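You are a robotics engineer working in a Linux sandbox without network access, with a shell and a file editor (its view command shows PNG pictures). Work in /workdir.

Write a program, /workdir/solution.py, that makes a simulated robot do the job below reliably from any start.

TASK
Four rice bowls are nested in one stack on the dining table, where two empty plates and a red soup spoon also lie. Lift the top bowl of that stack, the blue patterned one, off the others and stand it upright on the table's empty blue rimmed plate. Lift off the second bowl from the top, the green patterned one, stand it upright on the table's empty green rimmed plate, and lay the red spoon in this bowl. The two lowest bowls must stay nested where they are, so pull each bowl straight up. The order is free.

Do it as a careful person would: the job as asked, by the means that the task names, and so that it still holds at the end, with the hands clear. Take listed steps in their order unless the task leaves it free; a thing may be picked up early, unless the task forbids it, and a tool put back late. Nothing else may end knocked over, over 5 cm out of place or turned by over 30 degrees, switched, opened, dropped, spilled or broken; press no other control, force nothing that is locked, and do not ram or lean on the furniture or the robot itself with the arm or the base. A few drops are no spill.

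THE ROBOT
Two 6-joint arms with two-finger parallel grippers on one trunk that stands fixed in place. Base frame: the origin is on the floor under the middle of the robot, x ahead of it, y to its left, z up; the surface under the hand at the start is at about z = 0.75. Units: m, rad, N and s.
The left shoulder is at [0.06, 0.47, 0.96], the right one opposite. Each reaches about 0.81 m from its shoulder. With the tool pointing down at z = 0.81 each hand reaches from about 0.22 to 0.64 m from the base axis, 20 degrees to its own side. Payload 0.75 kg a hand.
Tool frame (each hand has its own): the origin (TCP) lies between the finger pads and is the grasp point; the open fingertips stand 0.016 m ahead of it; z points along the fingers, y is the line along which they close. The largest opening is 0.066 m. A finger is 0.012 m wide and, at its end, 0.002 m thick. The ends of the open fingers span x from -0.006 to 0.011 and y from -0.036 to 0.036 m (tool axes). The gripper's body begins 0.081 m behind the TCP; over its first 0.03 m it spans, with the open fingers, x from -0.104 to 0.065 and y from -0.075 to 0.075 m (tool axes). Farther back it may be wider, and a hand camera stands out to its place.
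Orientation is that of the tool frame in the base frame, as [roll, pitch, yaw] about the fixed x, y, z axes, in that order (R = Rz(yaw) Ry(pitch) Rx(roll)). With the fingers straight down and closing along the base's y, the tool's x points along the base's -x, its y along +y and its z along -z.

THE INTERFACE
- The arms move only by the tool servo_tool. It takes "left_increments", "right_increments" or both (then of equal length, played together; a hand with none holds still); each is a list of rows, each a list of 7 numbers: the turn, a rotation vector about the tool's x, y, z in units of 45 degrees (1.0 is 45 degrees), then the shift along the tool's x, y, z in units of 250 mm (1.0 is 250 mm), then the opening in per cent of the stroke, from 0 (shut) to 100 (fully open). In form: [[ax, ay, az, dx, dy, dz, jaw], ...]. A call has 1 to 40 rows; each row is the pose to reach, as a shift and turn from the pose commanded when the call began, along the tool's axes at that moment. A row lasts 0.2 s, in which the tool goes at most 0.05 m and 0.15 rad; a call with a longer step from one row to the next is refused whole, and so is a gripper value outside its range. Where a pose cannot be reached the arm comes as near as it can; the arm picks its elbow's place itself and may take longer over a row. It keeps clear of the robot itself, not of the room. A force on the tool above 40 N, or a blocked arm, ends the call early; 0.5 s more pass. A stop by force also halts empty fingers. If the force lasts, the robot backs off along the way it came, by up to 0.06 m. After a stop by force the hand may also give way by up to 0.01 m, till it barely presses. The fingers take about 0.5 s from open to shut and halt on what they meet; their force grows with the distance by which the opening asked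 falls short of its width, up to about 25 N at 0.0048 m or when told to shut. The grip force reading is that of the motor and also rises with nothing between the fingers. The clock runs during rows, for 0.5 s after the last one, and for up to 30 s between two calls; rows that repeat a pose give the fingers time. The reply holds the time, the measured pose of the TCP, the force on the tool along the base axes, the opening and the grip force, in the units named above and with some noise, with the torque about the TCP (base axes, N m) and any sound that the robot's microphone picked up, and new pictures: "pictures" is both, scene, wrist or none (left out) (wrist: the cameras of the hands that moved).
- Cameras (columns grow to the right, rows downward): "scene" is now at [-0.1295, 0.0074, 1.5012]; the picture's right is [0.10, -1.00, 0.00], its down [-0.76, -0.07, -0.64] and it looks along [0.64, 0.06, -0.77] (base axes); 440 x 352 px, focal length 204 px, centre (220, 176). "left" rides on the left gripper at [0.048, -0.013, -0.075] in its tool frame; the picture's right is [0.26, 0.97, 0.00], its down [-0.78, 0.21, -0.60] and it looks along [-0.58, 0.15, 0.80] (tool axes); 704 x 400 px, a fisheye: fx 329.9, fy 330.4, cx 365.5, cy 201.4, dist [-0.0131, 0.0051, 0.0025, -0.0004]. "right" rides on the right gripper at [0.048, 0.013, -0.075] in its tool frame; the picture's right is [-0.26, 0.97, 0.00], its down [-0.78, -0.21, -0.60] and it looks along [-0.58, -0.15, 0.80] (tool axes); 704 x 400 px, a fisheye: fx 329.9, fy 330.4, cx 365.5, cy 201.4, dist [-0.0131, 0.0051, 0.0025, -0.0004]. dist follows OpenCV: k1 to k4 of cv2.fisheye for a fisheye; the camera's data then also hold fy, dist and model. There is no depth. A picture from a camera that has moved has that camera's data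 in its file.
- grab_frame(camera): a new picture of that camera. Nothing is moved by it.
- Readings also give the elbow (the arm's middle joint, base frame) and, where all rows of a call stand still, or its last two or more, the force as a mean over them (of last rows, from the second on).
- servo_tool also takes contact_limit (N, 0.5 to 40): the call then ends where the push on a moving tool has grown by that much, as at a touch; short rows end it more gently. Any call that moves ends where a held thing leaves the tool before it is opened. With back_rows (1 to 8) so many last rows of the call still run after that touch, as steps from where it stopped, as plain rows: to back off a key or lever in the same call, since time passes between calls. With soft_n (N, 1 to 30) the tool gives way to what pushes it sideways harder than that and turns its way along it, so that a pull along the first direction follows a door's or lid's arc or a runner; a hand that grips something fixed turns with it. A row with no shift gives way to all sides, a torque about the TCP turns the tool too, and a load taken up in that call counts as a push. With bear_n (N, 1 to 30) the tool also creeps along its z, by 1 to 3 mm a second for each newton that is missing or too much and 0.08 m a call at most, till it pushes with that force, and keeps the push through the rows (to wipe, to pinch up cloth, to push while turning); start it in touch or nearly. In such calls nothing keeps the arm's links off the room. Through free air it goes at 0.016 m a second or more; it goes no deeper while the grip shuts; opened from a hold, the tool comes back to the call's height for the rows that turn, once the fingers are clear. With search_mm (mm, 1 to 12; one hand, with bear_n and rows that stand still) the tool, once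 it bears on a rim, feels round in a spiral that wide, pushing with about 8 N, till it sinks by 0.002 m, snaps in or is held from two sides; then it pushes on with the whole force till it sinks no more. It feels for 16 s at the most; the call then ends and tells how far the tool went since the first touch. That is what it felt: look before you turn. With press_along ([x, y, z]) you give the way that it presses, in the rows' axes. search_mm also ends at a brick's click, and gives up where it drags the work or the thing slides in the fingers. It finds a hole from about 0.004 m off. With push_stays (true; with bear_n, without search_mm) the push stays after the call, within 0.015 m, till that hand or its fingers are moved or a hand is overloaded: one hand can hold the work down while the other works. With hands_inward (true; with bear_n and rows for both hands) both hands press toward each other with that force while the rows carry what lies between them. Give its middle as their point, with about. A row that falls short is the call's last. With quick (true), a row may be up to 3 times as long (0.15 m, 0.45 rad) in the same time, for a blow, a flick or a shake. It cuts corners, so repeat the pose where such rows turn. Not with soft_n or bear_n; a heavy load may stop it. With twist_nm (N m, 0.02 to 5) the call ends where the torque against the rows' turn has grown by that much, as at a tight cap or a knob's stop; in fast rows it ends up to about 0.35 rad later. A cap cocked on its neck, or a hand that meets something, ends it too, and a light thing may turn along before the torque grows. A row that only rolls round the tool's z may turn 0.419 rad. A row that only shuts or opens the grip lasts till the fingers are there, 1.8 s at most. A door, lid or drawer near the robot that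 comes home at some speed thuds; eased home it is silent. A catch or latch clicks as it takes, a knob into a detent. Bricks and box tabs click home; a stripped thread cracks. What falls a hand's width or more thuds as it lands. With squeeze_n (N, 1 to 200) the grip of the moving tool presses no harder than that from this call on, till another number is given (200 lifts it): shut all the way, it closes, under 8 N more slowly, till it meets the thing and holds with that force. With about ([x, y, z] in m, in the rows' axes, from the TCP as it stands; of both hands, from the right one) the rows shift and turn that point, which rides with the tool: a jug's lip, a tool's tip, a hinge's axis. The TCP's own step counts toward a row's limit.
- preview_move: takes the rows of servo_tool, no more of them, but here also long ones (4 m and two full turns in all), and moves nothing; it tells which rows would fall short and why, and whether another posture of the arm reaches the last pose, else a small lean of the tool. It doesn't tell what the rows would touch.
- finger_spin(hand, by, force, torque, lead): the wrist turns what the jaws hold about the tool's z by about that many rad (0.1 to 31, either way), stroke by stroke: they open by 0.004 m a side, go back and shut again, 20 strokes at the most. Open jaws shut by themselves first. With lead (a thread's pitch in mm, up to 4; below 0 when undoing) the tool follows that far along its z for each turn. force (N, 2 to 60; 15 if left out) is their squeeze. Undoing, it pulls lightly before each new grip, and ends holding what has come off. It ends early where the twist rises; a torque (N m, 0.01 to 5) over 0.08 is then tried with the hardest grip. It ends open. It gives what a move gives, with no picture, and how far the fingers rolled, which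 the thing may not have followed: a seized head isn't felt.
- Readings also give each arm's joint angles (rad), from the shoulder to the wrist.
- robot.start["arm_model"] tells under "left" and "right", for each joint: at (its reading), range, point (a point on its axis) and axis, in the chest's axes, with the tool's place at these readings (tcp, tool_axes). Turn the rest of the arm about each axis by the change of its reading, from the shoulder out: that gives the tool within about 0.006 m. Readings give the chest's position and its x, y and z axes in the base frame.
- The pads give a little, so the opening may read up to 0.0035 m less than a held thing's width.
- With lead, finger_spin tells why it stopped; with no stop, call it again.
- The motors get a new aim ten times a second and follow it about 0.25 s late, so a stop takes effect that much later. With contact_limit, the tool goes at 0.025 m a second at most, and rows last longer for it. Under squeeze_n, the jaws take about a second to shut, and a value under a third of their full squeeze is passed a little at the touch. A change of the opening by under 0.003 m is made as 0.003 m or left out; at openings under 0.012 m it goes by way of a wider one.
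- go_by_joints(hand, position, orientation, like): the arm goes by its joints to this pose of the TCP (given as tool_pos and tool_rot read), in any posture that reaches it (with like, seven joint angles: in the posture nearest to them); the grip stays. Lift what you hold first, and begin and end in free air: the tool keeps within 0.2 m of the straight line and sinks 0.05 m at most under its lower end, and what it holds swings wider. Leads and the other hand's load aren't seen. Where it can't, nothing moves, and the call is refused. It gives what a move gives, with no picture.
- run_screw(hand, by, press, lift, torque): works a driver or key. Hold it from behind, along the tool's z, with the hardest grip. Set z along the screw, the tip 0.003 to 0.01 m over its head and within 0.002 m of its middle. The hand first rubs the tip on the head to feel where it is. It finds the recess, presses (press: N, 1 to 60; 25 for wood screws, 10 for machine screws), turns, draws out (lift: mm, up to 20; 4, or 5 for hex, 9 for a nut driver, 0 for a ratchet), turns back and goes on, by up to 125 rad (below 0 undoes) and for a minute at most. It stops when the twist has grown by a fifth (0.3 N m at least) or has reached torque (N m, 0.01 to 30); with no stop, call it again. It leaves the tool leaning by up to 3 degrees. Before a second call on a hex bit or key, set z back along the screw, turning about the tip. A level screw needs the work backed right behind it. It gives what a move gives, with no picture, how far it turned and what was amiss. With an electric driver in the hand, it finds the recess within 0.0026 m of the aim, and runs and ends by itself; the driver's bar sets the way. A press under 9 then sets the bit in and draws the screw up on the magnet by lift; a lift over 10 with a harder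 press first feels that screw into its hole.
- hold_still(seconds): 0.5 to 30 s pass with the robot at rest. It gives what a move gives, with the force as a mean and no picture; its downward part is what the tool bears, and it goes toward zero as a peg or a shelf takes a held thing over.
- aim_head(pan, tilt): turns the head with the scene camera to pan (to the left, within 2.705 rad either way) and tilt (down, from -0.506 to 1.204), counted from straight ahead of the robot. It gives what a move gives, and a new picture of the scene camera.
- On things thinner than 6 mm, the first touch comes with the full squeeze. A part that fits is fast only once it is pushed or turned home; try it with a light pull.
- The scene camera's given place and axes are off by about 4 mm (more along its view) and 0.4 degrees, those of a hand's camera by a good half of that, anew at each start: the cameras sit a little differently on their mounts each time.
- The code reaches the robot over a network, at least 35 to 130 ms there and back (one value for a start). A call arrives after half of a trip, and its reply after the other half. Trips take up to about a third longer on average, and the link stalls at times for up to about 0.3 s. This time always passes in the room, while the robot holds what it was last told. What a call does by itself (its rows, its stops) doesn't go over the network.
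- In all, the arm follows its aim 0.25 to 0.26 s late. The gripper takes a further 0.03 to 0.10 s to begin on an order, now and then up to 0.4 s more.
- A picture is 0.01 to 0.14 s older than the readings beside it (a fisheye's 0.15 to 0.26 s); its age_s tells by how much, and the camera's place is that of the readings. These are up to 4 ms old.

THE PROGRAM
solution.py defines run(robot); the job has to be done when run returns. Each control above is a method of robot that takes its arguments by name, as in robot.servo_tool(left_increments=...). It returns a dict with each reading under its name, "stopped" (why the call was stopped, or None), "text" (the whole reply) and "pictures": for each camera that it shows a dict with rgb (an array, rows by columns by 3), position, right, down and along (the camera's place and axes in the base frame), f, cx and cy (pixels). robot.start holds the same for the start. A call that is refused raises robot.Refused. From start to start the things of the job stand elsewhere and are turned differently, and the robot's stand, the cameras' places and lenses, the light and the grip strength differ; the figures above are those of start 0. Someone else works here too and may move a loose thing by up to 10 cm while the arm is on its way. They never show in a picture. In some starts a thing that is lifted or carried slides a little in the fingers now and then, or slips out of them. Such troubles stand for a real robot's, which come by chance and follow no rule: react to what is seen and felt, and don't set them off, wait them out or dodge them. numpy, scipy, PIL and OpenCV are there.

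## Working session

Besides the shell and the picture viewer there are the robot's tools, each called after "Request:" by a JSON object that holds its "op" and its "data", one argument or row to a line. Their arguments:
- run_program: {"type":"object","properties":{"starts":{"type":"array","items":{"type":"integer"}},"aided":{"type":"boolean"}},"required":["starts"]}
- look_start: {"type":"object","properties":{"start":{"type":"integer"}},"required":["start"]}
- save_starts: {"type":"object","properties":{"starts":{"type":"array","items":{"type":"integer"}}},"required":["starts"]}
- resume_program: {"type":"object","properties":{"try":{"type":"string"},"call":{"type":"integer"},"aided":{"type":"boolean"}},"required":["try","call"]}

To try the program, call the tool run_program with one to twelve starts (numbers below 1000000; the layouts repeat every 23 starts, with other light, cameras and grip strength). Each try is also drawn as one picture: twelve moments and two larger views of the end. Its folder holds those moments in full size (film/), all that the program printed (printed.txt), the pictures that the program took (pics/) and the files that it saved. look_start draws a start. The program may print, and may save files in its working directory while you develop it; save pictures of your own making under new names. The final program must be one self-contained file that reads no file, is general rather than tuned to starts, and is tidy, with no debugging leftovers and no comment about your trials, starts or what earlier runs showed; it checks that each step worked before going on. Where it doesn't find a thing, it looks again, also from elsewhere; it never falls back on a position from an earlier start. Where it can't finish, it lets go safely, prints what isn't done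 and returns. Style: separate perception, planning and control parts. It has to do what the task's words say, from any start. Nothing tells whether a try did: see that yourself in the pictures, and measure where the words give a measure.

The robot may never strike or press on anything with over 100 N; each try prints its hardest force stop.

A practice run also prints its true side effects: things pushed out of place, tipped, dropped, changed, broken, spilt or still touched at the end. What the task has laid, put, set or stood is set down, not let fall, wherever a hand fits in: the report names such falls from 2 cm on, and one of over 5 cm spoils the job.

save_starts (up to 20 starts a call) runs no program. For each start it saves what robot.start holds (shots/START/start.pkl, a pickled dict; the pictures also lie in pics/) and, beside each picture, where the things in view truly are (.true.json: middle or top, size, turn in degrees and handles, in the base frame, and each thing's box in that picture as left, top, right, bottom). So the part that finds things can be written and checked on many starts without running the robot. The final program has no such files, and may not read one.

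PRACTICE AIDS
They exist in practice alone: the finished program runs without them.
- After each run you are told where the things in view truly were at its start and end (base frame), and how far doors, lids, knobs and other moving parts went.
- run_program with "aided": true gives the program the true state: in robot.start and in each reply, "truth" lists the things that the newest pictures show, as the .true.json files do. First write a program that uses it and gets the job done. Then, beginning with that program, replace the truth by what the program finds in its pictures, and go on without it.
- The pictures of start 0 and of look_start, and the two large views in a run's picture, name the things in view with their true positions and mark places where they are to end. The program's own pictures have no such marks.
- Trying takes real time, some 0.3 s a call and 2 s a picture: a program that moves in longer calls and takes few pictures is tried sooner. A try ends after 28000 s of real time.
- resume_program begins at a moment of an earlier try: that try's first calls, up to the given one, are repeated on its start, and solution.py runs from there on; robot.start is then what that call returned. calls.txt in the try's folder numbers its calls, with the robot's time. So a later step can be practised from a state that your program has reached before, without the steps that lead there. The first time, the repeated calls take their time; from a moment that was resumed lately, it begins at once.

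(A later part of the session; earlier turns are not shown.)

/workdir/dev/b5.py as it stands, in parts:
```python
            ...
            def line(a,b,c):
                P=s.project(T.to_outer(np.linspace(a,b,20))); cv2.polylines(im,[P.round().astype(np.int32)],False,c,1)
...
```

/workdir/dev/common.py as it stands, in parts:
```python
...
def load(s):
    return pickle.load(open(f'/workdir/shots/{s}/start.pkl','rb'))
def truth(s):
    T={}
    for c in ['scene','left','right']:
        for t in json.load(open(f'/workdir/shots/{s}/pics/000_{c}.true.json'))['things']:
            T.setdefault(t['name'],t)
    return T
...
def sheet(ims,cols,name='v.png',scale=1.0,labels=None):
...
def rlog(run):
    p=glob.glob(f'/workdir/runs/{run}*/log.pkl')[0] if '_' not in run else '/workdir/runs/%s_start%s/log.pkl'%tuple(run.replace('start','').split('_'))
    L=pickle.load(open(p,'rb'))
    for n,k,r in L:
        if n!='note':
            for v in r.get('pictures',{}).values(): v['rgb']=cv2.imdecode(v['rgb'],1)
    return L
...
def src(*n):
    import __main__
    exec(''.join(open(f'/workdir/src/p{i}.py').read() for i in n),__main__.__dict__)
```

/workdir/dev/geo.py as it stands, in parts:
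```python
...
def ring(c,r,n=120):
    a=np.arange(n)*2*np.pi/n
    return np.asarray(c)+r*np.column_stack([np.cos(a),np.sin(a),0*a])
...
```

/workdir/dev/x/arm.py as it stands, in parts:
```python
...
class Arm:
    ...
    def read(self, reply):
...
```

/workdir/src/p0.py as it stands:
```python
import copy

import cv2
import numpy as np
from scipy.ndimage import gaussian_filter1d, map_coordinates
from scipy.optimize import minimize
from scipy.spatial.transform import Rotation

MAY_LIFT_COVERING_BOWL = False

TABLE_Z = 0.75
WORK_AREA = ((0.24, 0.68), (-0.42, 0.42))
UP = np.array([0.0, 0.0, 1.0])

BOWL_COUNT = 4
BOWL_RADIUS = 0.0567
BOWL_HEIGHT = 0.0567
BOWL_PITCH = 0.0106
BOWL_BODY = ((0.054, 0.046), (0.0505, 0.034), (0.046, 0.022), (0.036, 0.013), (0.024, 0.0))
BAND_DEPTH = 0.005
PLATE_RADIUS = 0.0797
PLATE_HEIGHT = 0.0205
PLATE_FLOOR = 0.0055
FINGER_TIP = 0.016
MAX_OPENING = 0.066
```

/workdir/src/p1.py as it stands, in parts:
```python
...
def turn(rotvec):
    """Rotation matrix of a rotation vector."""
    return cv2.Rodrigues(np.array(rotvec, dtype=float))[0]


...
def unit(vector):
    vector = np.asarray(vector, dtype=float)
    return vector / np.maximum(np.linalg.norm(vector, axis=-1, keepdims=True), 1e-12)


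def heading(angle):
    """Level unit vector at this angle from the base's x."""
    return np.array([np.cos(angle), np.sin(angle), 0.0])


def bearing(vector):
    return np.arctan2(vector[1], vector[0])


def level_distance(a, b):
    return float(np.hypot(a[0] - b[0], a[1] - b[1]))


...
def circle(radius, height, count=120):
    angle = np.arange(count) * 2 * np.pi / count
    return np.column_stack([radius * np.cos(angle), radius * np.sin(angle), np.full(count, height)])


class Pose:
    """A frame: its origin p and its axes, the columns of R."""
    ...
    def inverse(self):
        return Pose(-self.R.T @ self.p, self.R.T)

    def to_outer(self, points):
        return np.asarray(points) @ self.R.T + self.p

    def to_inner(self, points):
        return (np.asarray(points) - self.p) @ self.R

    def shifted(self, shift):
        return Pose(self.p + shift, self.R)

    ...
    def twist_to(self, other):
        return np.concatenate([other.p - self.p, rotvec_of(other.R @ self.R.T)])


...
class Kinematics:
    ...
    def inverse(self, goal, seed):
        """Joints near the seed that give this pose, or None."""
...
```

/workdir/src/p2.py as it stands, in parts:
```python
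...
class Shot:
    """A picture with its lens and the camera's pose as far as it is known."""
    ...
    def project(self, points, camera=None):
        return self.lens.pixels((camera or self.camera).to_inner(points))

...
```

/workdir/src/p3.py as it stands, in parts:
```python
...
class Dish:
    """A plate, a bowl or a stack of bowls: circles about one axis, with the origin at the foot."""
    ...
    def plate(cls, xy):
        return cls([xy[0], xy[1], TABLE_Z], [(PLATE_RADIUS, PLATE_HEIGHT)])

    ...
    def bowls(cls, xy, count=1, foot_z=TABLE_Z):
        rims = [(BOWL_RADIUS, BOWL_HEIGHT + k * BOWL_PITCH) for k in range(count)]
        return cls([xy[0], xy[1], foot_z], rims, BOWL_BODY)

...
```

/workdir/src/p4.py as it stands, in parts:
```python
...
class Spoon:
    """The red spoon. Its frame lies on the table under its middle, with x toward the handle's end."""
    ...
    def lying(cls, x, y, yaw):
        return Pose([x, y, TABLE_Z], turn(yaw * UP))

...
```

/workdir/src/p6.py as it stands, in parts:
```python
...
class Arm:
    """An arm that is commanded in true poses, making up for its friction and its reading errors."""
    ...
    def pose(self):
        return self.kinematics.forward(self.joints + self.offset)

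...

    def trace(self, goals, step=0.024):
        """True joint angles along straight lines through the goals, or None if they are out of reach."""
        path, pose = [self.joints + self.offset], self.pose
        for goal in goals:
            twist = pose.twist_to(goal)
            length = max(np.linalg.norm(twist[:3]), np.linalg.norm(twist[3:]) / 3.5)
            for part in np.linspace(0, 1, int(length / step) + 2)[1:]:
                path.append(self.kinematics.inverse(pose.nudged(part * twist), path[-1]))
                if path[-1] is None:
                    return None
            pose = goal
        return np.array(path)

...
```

```bash
cd /workdir; cat > src/p5.py <<'E'


# ======================================================================================
# Planning: views
# ======================================================================================

TRAVEL_Z = 0.95


def park_pose(arm):
    return Pose([0.30, 0.35 * arm.sign, 1.03], np.diag([-1.0, 1.0, -1.0]))


def toward_shoulder(arm, point):
    return heading(bearing(arm.kinematics.shoulder - point))


def viewing_pose(arm, point, pitch, distance, rise):
    """A pose short of this point whose camera faces it from the side of the arm's shoulder."""
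    outward = toward_shoulder(arm, point)
    z = -np.cos(pitch) * UP - np.sin(pitch) * outward
    x = np.cos(pitch) * outward - np.sin(pitch) * UP
    return Pose(point + distance * outward + rise * UP, np.column_stack([x, np.cross(z, x), z]))


def top_view(arm, dish):
    return viewing_pose(arm, dish.top, 0.0, 0.03, 0.0)


def slanting_view(arm, dish):
    """The pose from which a bowl's far rim stands out against the table, not against its plate."""
    return viewing_pose(arm, dish.top, 0.0, 0.08, 0.0)


def side_view(arm, stack):
    """The pose from which the camera sees the bands under the stack's rims."""
    return viewing_pose(arm, stack.top, 0.38, 0.10, -0.03)


# ======================================================================================
# Planning: bowls
# ======================================================================================

PINCH_BEARING = np.radians(112.5)  # each hand pinches on its own side, a little toward the robot
PINCH_LEAN = 0.29  # the fingers lie along the bowl's sloping wall
PINCH_DEPTH = 0.006  # of the fingertips under the rim; the next rim is BOWL_PITCH under it
PINCH_RADIUS = 0.0532
RIM_OPENING = 0.034


def rim_pinch(arm, bowl, side, depth=PINCH_DEPTH):
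    """The pose that pinches the top bowl's wall at this bearing from its middle."""
    axis = bowl.pose.R[:, 2]
    outward = unit(heading(side) - axis * (heading(side) @ axis))
    z = -np.cos(PINCH_LEAN) * axis - np.sin(PINCH_LEAN) * outward
    y = (np.cos(PINCH_LEAN) * outward - np.sin(PINCH_LEAN) * axis) * arm.sign
    rim = bowl.top + PINCH_RADIUS * outward
    return Pose(rim + (depth - FINGER_TIP) * z, np.column_stack([np.cross(y, z), y, z]))


def seat_on(dish):
    """Where the foot of a bowl rests on this plate or in this bowl."""
    rise = len(dish.rims) * BOWL_PITCH if dish.body else PLATE_FLOOR
    return dish.pose.p + rise * UP


def setting_pose(arm, bowl, base, side):
    """The pose in which the held bowl stands upright on the base, with the hand at this bearing."""
    yaw = side - bearing(bowl.pose.to_inner([0.0, 0.0, FINGER_TIP]))
    return Pose(seat_on(base), turn(yaw * UP)) @ bowl.pose.inverse()


# ======================================================================================
# Planning: the spoon
# ======================================================================================

SPOON_OPENING = 0.028
SPOON_GRIP = np.array([0.002, 0.0, 0.0135])  # on the handle, a little behind the head
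SPOON_HEEL = np.array([-0.044, 0.0, 0.0])  # the front of the head's flat underside


def box_points(xs, ys, z):
    return np.array([[x, y, z] for x in xs for y in ys])


# The underside of the hand in the tool frame: the rail, the two brackets and the fingers' roots.
HAND_BODY = np.vstack([box_points((-0.022, 0.022), np.linspace(-0.075, 0.075, 7), -0.081),
                       box_points((0.04, 0.065), (-0.025, 0.0, 0.025), -0.068),
                       box_points((-0.06, -0.08, -0.104), (-0.035, 0.0, 0.035), -0.1),
                       box_points((-0.02, 0.02), (-0.045, 0.045), -0.05)])
FINGERS = np.vstack([box_points((-0.016, 0.016), (-0.031, 0.031), -0.02),
                     box_points((0.0, 0.009), (-0.016, 0.016), FINGER_TIP)])


def clearance(points, dishes):
    """How far these points stay from the dishes."""
    gaps = [np.inf]
    for dish in dishes:
        radii, heights = np.array(sorted(dish.rims + dish.body, key=lambda ring: ring[1])).T
        local = dish.pose.to_inner(points)
        beside = np.hypot(local[:, 0], local[:, 1]) - np.interp(local[:, 2] + 0.01, heights, radii)
        gaps.append(np.maximum(beside, local[:, 2] - heights[-1]).min())
    return min(gaps)


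def backed_off(hand, distance):
    return hand.shifted(-distance * hand.R[:, 2])


def spoon_grasps(arm, spoon, dishes):
    """Clear poses of the hand on the spoon's handle, each with a cost and the spoon's pose in the hand.

    A hand that closes a little askew turns the spoon into line. What stands beyond the spoon is
    not measured, so the hand is kept on the near side of it as far as that can be done.
    """
    grip = spoon.to_outer(SPOON_GRIP)
    outward = bearing(toward_shoulder(arm, grip))
    for lean, swing, askew, flip in itertools.product(np.arange(0.1, 0.75, 0.1), (-0.6, -0.3, 0.0, 0.3, 0.6),
                                                      (-0.5, -0.25, 0.0, 0.25, 0.5), (1, -1)):
        along = heading(bearing(spoon.R[:, 0]) + askew)
        z = -np.cos(lean) * UP - np.sin(lean) * heading(outward + swing)
        y = flip * unit(np.cross(z, along))
        x = np.cross(y, z)
        depth = (grip[2] - TABLE_Z - 0.002 - 0.008 * abs(y[2]) - 0.004 * abs(x[2])) / np.cos(lean)
        hand = Pose(grip + (depth - FINGER_TIP) * z - 0.004 * x, np.column_stack([x, y, z]))
        points = np.vstack([HAND_BODY, FINGERS])
        gap = min(clearance(backed_off(hand, back).to_outer(points), dishes) for back in (0.0, 0.03))
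        if gap > 0.003:
            ahead = hand.to_outer(HAND_BODY)[:, 0].max() - grip[0]
            facing = np.arccos(np.clip(unit(x * [1, 1, 0]) @ heading(outward), -1, 1))
            cost = (lean ** 2 + 3 * y[2] ** 2 + 2 * askew ** 2 + 0.1 * facing ** 2
                    + 25 * max(ahead - 0.045, 0.0) + 80 * max(0.015 - gap, 0.0))
            aligned = turn(askew * UP) @ spoon.R
            yield cost, hand, hand.inverse() @ Pose(grip - aligned @ SPOON_GRIP, aligned)


def spoon_layings(arm, start, held, bowl, dishes):
    """Clear poses that hold the spoon just over its rest in the bowl, with their costs."""
    for yaw, dip in itertools.product(np.arange(0, 2 * np.pi, np.pi / 12), (0.38, 0.2)):
        R = turn(yaw * UP) @ turn([0.0, -dip, 0.0])
        heel = bowl.top - 0.014 * heading(yaw) + (0.084 * (0.38 - dip) - 0.042) * UP
        hand = Pose(heel - R @ SPOON_HEEL, R) @ held.inverse()
        if clearance(hand.to_outer(HAND_BODY), dishes) > 0.01:
            swing = np.linalg.norm(start.twist_to(hand)[3:])
            away = max(hand.R[:, 2] @ toward_shoulder(arm, bowl.top), 0.0)
            yield 0.15 * swing ** 2 + 3 * (0.38 - dip) + 2 * away, hand


def cheapest(options, feasible):
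    return next((option for option in sorted(options, key=lambda option: option[0]) if feasible(option)), None)


def plan_laying(arm, start, held, bowl, dishes):
    """The best pose that lays the spoon in the bowl, or None."""
    best = cheapest(spoon_layings(arm, start, held, bowl, dishes), lambda option: arm.reaches(option[1]))
    return best and best[1]


def plan_spoon_grasp(arm, spoon, bowl, dishes):
    """The best grasp from which this arm can lay the spoon in the bowl, or None."""
    def feasible(option):
        _, hand, held = option
        return (arm.reaches(hand) and arm.reaches(backed_off(hand, 0.1))
                and plan_laying(arm, hand, held, bowl, dishes) is not None)

    return cheapest(spoon_grasps(arm, spoon, dishes), feasible)
E
sed -i 's/^import copy$/import copy\nimport itertools/' src/p0.py
python3 - <<'E'
p='/workdir/src/p6.py'; s=open(p).read()
s=s.replace('''    def trace(self, goals''','''    def reaches(self, goal):
        """Whether the pose is well within reach, in the posture that the arm works in."""
        goal = goal.shifted(-0.008 * toward_shoulder(self, goal.p))
        base = -bearing(goal.p - self.kinematics.shoulder)
        roll = base + bearing(-goal.R[:, 0])
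        joints = self.kinematics.inverse(goal, [base, 0.5, 1.6, 0.0, 1.0, roll])
        return joints is not None and joints[4] > 0.25 and abs(joints[5]) < 2.8

    def trace(self, goals''')
open(p,'w').write(s)
E
cd dev; cat > b9.py <<'E'
from common import *
import time
src(0,1,2,3,4,5,6)
st=load(0)
class Rb: start=st
A={s:Arm(Rb,s) for s in('left','right')}
K=A['left'].kinematics
for P in (Pose([.42,.06,.84],np.diag([-1.,1,-1])),Pose([.42,.06,.84],turn([0,0,.5])@np.diag([-1.,1,-1])),Pose([.3,.3,.84],np.diag([-1.,1,-1]))): print(np.round(K.inverse(P,K.home),2).tolist(),round(-bearing(P.p-K.shoulder),2),round(bearing(-P.R[:,0]),2))
T=truth(0); print({n:(t['centre'],t['size'],t['yaw'],t.get('handles')) for n,t in T.items() if 'stove' in n or 'pot' in n})
def truegap(hand,c):
    g=9
    for back in (0,.03,.06,.1):
        h=backed_off(hand,back); P=np.vstack([h.to_outer(HAND_BODY),h.to_outer(HAND_BODY-[0,0,.03]),h.to_outer(FINGERS)])-[c[0],c[1],0]
        def box(lo,hi): return np.linalg.norm(np.maximum(np.maximum(np.array(lo)-P,P-np.array(hi)),0),axis=1).min()
        g=min(g,box([.19,-.2,.75],[.5,.135,.835]),box([.198,-.03,.905],[.3,.05,.925]),np.maximum(np.hypot(P[:,0]-.33,P[:,1]-.01)-.097,P[:,2]-.93).min())
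    return g
if __name__=='__main__':
  for s in range(23):
    T=truth(s); sp=T['melamine soup spoon']; c=T['blue flower rice bowl']['centre']; spoon=Spoon.lying(*sp['centre'][:2],np.radians(sp['yaw']))
    stack=Dish.bowls(c,2); gp=Dish.plate(T['green rimmed side plate']['centre']); bp=Dish.plate(T['blue rimmed side plate']['centre'])
    gb=Dish.bowls(gp.top,1,.7555); bb=Dish.bowls(bp.top,2,.7555); out=[]; t=time.time()
    for side,bowl,D in (('left',gb,[stack,gp,bp,gb,bb]),('right',stack,[stack,gp,bp,bb])):
        r=plan_spoon_grasp(A[side],spoon,bowl,D)
        if r is None: out.append(side[0]+' none'); continue
        cost,h,held=r; lay=plan_laying(A[side],h,held,bowl,D)
        askew=np.degrees(bearing((h@held).R[:,0])-bearing(spoon.R[:,0])+np.pi)%360-180
        out.append('%s c%.2f lean%.0f roll%.0f askew%.0f gap%.0f stove%.0f swing%.0f laylean%.0f'%(side[0],cost,np.degrees(np.arccos(-h.R[2,2])),np.degrees(np.arcsin(h.R[2,1])),askew,1e3*clearance(h.to_outer(np.vstack([HAND_BODY,FINGERS])),D),1e3*truegap(h,c),np.degrees(np.linalg.norm(h.twist_to(lay)[3:])),np.degrees(np.arccos(-lay.R[2,2]))))
    print(s,' | '.join(out),'%.1fs'%(time.time()-t))
E
OMP_NUM_THREADS=1 python3 b9.py
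```

```text
[0.85, 0.81, 1.05, 0.0, 1.29, 0.85] 0.85 -0.0
[0.85, 0.81, 1.05, 0.0, 1.28, 1.35] 0.85 0.5
[0.62, 0.08, 2.28, 0.0, 0.78, 0.61] 0.62 -0.0Traceback (most recent call last):
  File "/workdir/dev/b9.py", line 9, in <module>
    T=truth(0); print({n:(t['centre'],t['size'],t['yaw'],t.get('handles')) for n,t in T.items() if 'stove' in n or 'pot' in n})
                                      ~^^^^^^^^
KeyError: 'size'
```

```bash
cd /workdir/dev; sed -i "s/(t\['centre'\],t\['size'\],t\['yaw'\],t.get('handles'))/(t.get('centre'),t.get('size'),t.get('yaw'))/" b9.py;  OMP_NUM_THREADS=1 python3 b9.py | tail -24
```

```text
{'cassette stove knob': ([0.609, -0.14, 0.79], None, None), 'clay hot pot': ([0.75, 0.02, 0.89], [0.27, 0.19, 0.075], -180.0)}
0 l c0.54 lean11 roll11 askew0 gap22 stove6 swing22 laylean24 | r none 2.2s
1 l c1.23 lean23 roll20 askew14 gap14 stove28 swing23 laylean23 | r none 1.6s
2 l c0.52 lean17 roll13 askew0 gap16 stove29 swing22 laylean36 | r none 1.3s
3 l c0.46 lean23 roll9 askew14 gap32 stove15 swing22 laylean8 | r none 2.0s
4 l c0.37 lean29 roll3 askew0 gap15 stove22 swing22 laylean40 | r none 2.2s
5 l c1.63 lean29 roll-1 askew29 gap12 stove14 swing12 laylean40 | r c1.45 lean29 roll-6 askew0 gap5 stove27 swing22 laylean8 0.4s
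6 l c0.45 lean23 roll4 askew0 gap19 stove44 swing23 laylean4 | r none 2.3s
7 l c3.27 lean40 roll38 askew-29 gap4 stove14 swing60 laylean51 | r c0.48 lean23 roll-14 askew0 gap17 stove22 swing22 laylean13 1.5s
8 l c0.61 lean11 roll11 askew0 gap16 stove34 swing22 laylean23 | r none 1.2s
9 l c1.80 lean17 roll7 askew14 gap5 stove17 swing22 laylean38 | r c1.98 lean40 roll11 askew-14 gap4 stove27 swing23 laylean19 0.7s
10 l c0.58 lean17 roll12 askew0 gap15 stove55 swing22 laylean15 | r none 2.2s
11 l c0.54 lean17 roll17 askew0 gap23 stove19 swing22 laylean29 | r none 1.6s
12 l c0.39 lean29 roll9 askew0 gap27 stove31 swing12 laylean40 | r none 2.2s
13 l c0.62 lean17 roll16 askew0 gap15 stove20 swing23 laylean21 | r none 1.4s
14 l c1.06 lean29 roll3 askew14 gap10 stove5 swing22 laylean7 | r c2.67 lean40 roll-39 askew0 gap4 stove26 swing35 laylean50 2.1s
15 l c0.55 lean29 roll-8 askew-14 gap26 stove47 swing13 laylean40 | r none 2.3s
16 l c0.51 lean17 roll15 askew0 gap15 stove45 swing24 laylean34 | r none 1.2s
17 l c0.61 lean23 roll4 askew0 gap12 stove26 swing28 laylean45 | r c1.21 lean17 roll17 askew0 gap15 stove21 swing22 laylean24 0.6s
18 l c2.12 lean40 roll-4 askew14 gap6 stove5 swing13 laylean52 | r c0.49 lean17 roll-15 askew0 gap15 stove37 swing22 laylean19 1.2s
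19 l c1.43 lean29 roll28 askew0 gap12 stove19 swing23 laylean32 | r c0.84 lean29 roll4 askew14 gap15 stove9 swing13 laylean40 0.6s
20 l c0.47 lean17 roll17 askew0 gap16 stove0 swing22 laylean26 | r none 2.0s
21 l c0.61 lean11 roll11 askew0 gap22 stove5 swing23 laylean26 | r none 2.1s
22 l c2.60 lean34 roll-17 askew-29 gap7 stove0 swing12 laylean45 | r c0.79 lean11 roll-1 askew14 gap27 stove15 swing25 laylean33 1.4s
```

```bash
cd /workdir/dev; grep -h -o '"name": "cassette stove", [^}]*}' ../shots/*/pics/000_scene.true.json | head -2; python3 - <<'E'
import json,glob
for f in sorted(glob.glob('/workdir/shots/*/pics/000_*.true.json')):
    for t in json.load(open(f))['things']:
        if t['name']=='cassette stove': print(f,t); raise SystemExit
E
cat > b10.py <<'E'
from common import *
src(0,1,2,3)
L=rlog('020_10'); ims=[];lab=[]
c=np.array([.42,.06,0])
for i,(n,k,r) in enumerate(L):
    if n=='note' and k[0]=='snap' and k[1] in('a','top','side','low'):
        pic=list(L[i-1][2]['pictures'].values())[0]; im=pic['rgb'].copy(); s=Shot(pic,Pose(*r['shot']))
        def line(a,b,col):
            P=s.project(c+np.linspace(a,b,20)); cv2.polylines(im,[P.round().astype(np.int32)],False,col,1)
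        def box(lo,hi,col):
            for ax in range(3):
                for m in range(8):
                    a=np.where([m&1,m&2,m&4],hi,lo).astype(float); b=a.copy(); a[ax]=lo[ax]; b[ax]=hi[ax]; line(a,b,col)
        box([.2,-.19,.75],[.46,.13,.82],(0,255,255)); box([.195,-.02,.905],[.24,.04,.92],(0,255,0))
        for z in (.852,.927): cv2.polylines(im,[s.project(c+[.33,.01,0]+circle(.095,z)).round().astype(np.int32)],True,(255,0,255),1)
        ims.append(im);lab.append(k[1])
sheet(ims,2,labels=lab)
E
python3 b10.py
```

```text
"name": "cassette stove", "centre": [0.7, -0.02, 0.802], "size": [0.33, 0.26, 0.104], "yaw": -90.0, "tilt": 0, "foot_top_z": [0.75, 0.854], "box": [162, 98, 232, 149]}
"name": "cassette stove", "centre": [0.7, -0.02, 0.802], "size": [0.33, 0.26, 0.104], "yaw": -90.0, "tilt": 0, "foot_top_z": [0.75, 0.854], "box": [188, 111, 249, 150]}
/workdir/shots/17/pics/000_left.true.json {'name': 'cassette stove', 'centre': [0.7, -0.02, 0.802], 'size': [0.33, 0.26, 0.104], 'yaw': -90.0, 'tilt': 0, 'foot_top_z': [0.75, 0.854], 'box': [90, 201, 316, 343]}
```

View /workdir/dev/v.png

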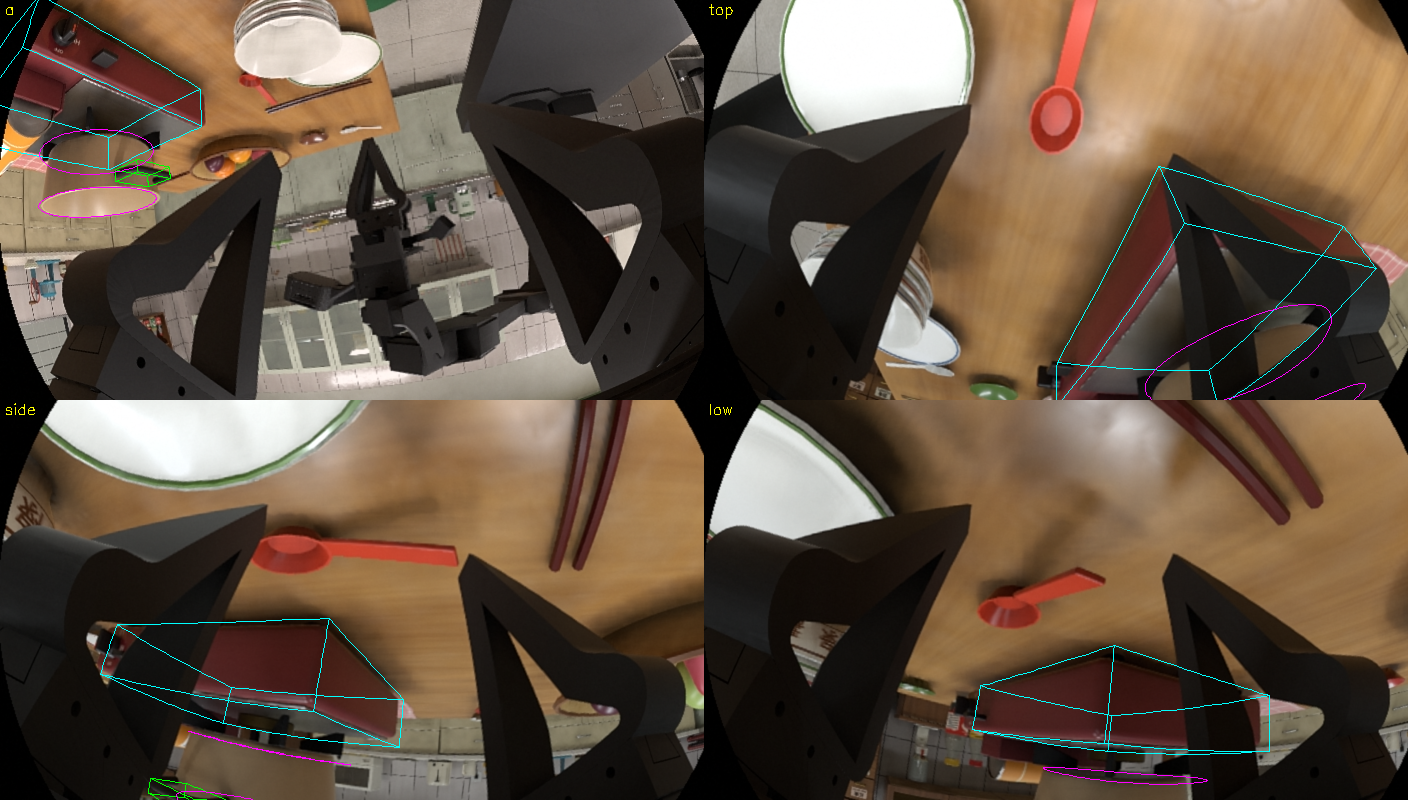

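```bash
cd /workdir/dev; sed -i "s/box(\[.19,-.2,.75\],\[.5,.135,.835\]),box(\[.198,-.03,.905\],\[.3,.05,.925\])/box([.2,-.195,.75],[.5,.135,.82]),box([.178,-.17,.77],[.2,-.08,.815]),box([.195,-.022,.903],[.3,.042,.922])/" b9.py;  OMP_NUM_THREADS=1 python3 b9.py | tail -23 | awk '{o=$1; for(i=2;i<=NF;i++) if($i ~ /^(l|r|c[0-9]|gap|stove|none)/ && $i !~ /^(lean|roll|lay)/) o=o" "$i; printf "%s; ", o}'; echo; cat > b11.py <<'E'
from b9 import *
rng=np.random.default_rng(0); n=0; rows=[]
while n<60:
    T=truth(int(rng.integers(23))); sp=T['melamine soup spoon']; c=T['blue flower rice bowl']['centre']
    xy=np.array(sp['centre'][:2])+heading(rng.uniform(0,6.3))[:2]*rng.uniform(.04,.1); spoon=Spoon.lying(*xy,np.radians(sp['yaw']+rng.uniform(-30,30)))
    stack=Dish.bowls(c,2); gp=Dish.plate(T['green rimmed side plate']['centre']); bp=Dish.plate(T['blue rimmed side plate']['centre'])
    P=spoon.to_outer(np.linspace([-.055,0,0],[.055,0,0],9))
    if min(min(level_distance(p,d.top)-d.radius for p in P) for d in(stack,gp,bp))<.015 or any(p[0]>c[0]+.18 and p[1]<c[1]+.15 for p in P) or P[:,0].min()<c[0]-.1: continue
    n+=1; gb=Dish.bowls(gp.top,1,.7555); bb=Dish.bowls(bp.top,2,.7555); o=[]
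    for side,bowl,D in (('left',gb,[stack,gp,bp,gb,bb]),('right',stack,[stack,gp,bp,bb])):
        r=plan_spoon_grasp(A[side],spoon,bowl,D)
        if r: o.append((round(r[0],1),side[0],round(1e3*truegap(r[1],c))))
    rows.append(min(o) if o else ('none',xy.round(2).tolist()))
print(' '.join(str(tuple(float(x) if isinstance(x,float) else x for x in r)).replace(' ','') for r in rows))
E
OMP_NUM_THREADS=1 python3 b11.py | tail -1
```

```text
0 l c0.54 gap22 stove17 r none; 1 l c1.23 gap14 stove42 r none; 2 l c0.52 gap16 stove27 r none; 3 l c0.46 gap32 stove18 r none; 4 l c0.37 gap15 stove31 r none; 5 l c1.63 gap12 stove26 r c1.45 gap5 stove29; 6 l c0.45 gap19 stove52 r none; 7 l c3.27 gap4 stove25 r c0.48 gap17 stove17; 8 l c0.61 gap16 stove39 r none; 9 l c1.80 gap5 stove15 r c1.98 gap4 stove24; 10 l c0.58 gap15 stove64 r none; 11 l c0.54 gap23 stove25 r none; 12 l c0.39 gap27 stove39 r none; 13 l c0.62 gap15 stove19 r none; 14 l c1.06 gap10 stove9 r c2.67 gap4 stove36; 15 l c0.55 gap26 stove55 r none; 16 l c0.51 gap15 stove51 r none; 17 l c0.61 gap12 stove27 r c1.21 gap15 stove19; 18 l c2.12 gap6 stove7 r c0.49 gap15 stove34; 19 l c1.43 gap12 stove34 r c0.84 gap15 stove6; 20 l c0.47 gap16 stove5 r none; 21 l c0.61 gap22 stove17 r none; 22 l c2.60 gap7 stove0 r c0.79 gap27 stove26; Traceback (most recent call last):
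  File "/workdir/dev/b11.py", line 1, in <module>
    from b9 import *
  File "/workdir/dev/b9.py", line 6, in <module>
    A={s:Arm(Rb,s) for s in('left','right')}
         ^^^
NameError: name 'Arm' is not defined
```

```bash
cd /workdir/dev; sed -i "1s/.*/exec(open('b9.py').read().split('if __name__')[0])/" b11.py; sed -i 's/25 \* max(ahead - 0.045, 0.0) + 80 \* max(0.015 - gap, 0.0)/25 * max(ahead - 0.035, 0.0) + 100 * max(0.013 - gap, 0.0)/' ../src/p5.py; OMP_NUM_THREADS=1 python3 b11.py | tail -1 | sed 's/np.float64//g'
```

```text
(2.1,'l',54) (0.7,'l',51) (0.5,'l',50) (1.7,'l',51) (0.7,'l',26) (0.9,'l',36) (0.9,'l',23) ('none',[0.59,-0.01]) (0.7,'l',1) (1.7,'l',35) (1.3,'l',33) (0.5,'l',15) (1.8,'l',24) (0.7,'l',55) (0.8,'l',63) (0.5,'l',135) (1.8,'r',30) (1.8,'l',38) (0.9,'r',19) (0.7,'l',26) (0.8,'l',37) (0.7,'l',44) (0.8,'l',52) ('none',[0.54,0.08]) (1.8,'r',17) (0.8,'l',53) (0.9,'l',51) (0.8,'l',3) (0.8,'r',17) (1.4,'r',5) (1.3,'r',21) (2.3,'l',39) (0.9,'l',52) (0.9,'r',28) (1.9,'l',0) (2.4,'l',47) (1.3,'l',44) (0.7,'l',132) (1.0,'r',37) (2.1,'l',20) (2.0,'l',60) (0.7,'l',30) (0.7,'l',33) (0.8,'l',0) (0.6,'l',5) (0.9,'l',42) (0.9,'l',43) (1.8,'r',34) (0.6,'l',33) (0.9,'r',16) (0.9,'l',50) (1.0,'l',102) (0.7,'l',19) (2.9,'r',45) (0.7,'l',90) (1.5,'r',37) (0.9,'l',49) (0.8,'r',13) (0.8,'l',69) (0.7,'l',72)
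```

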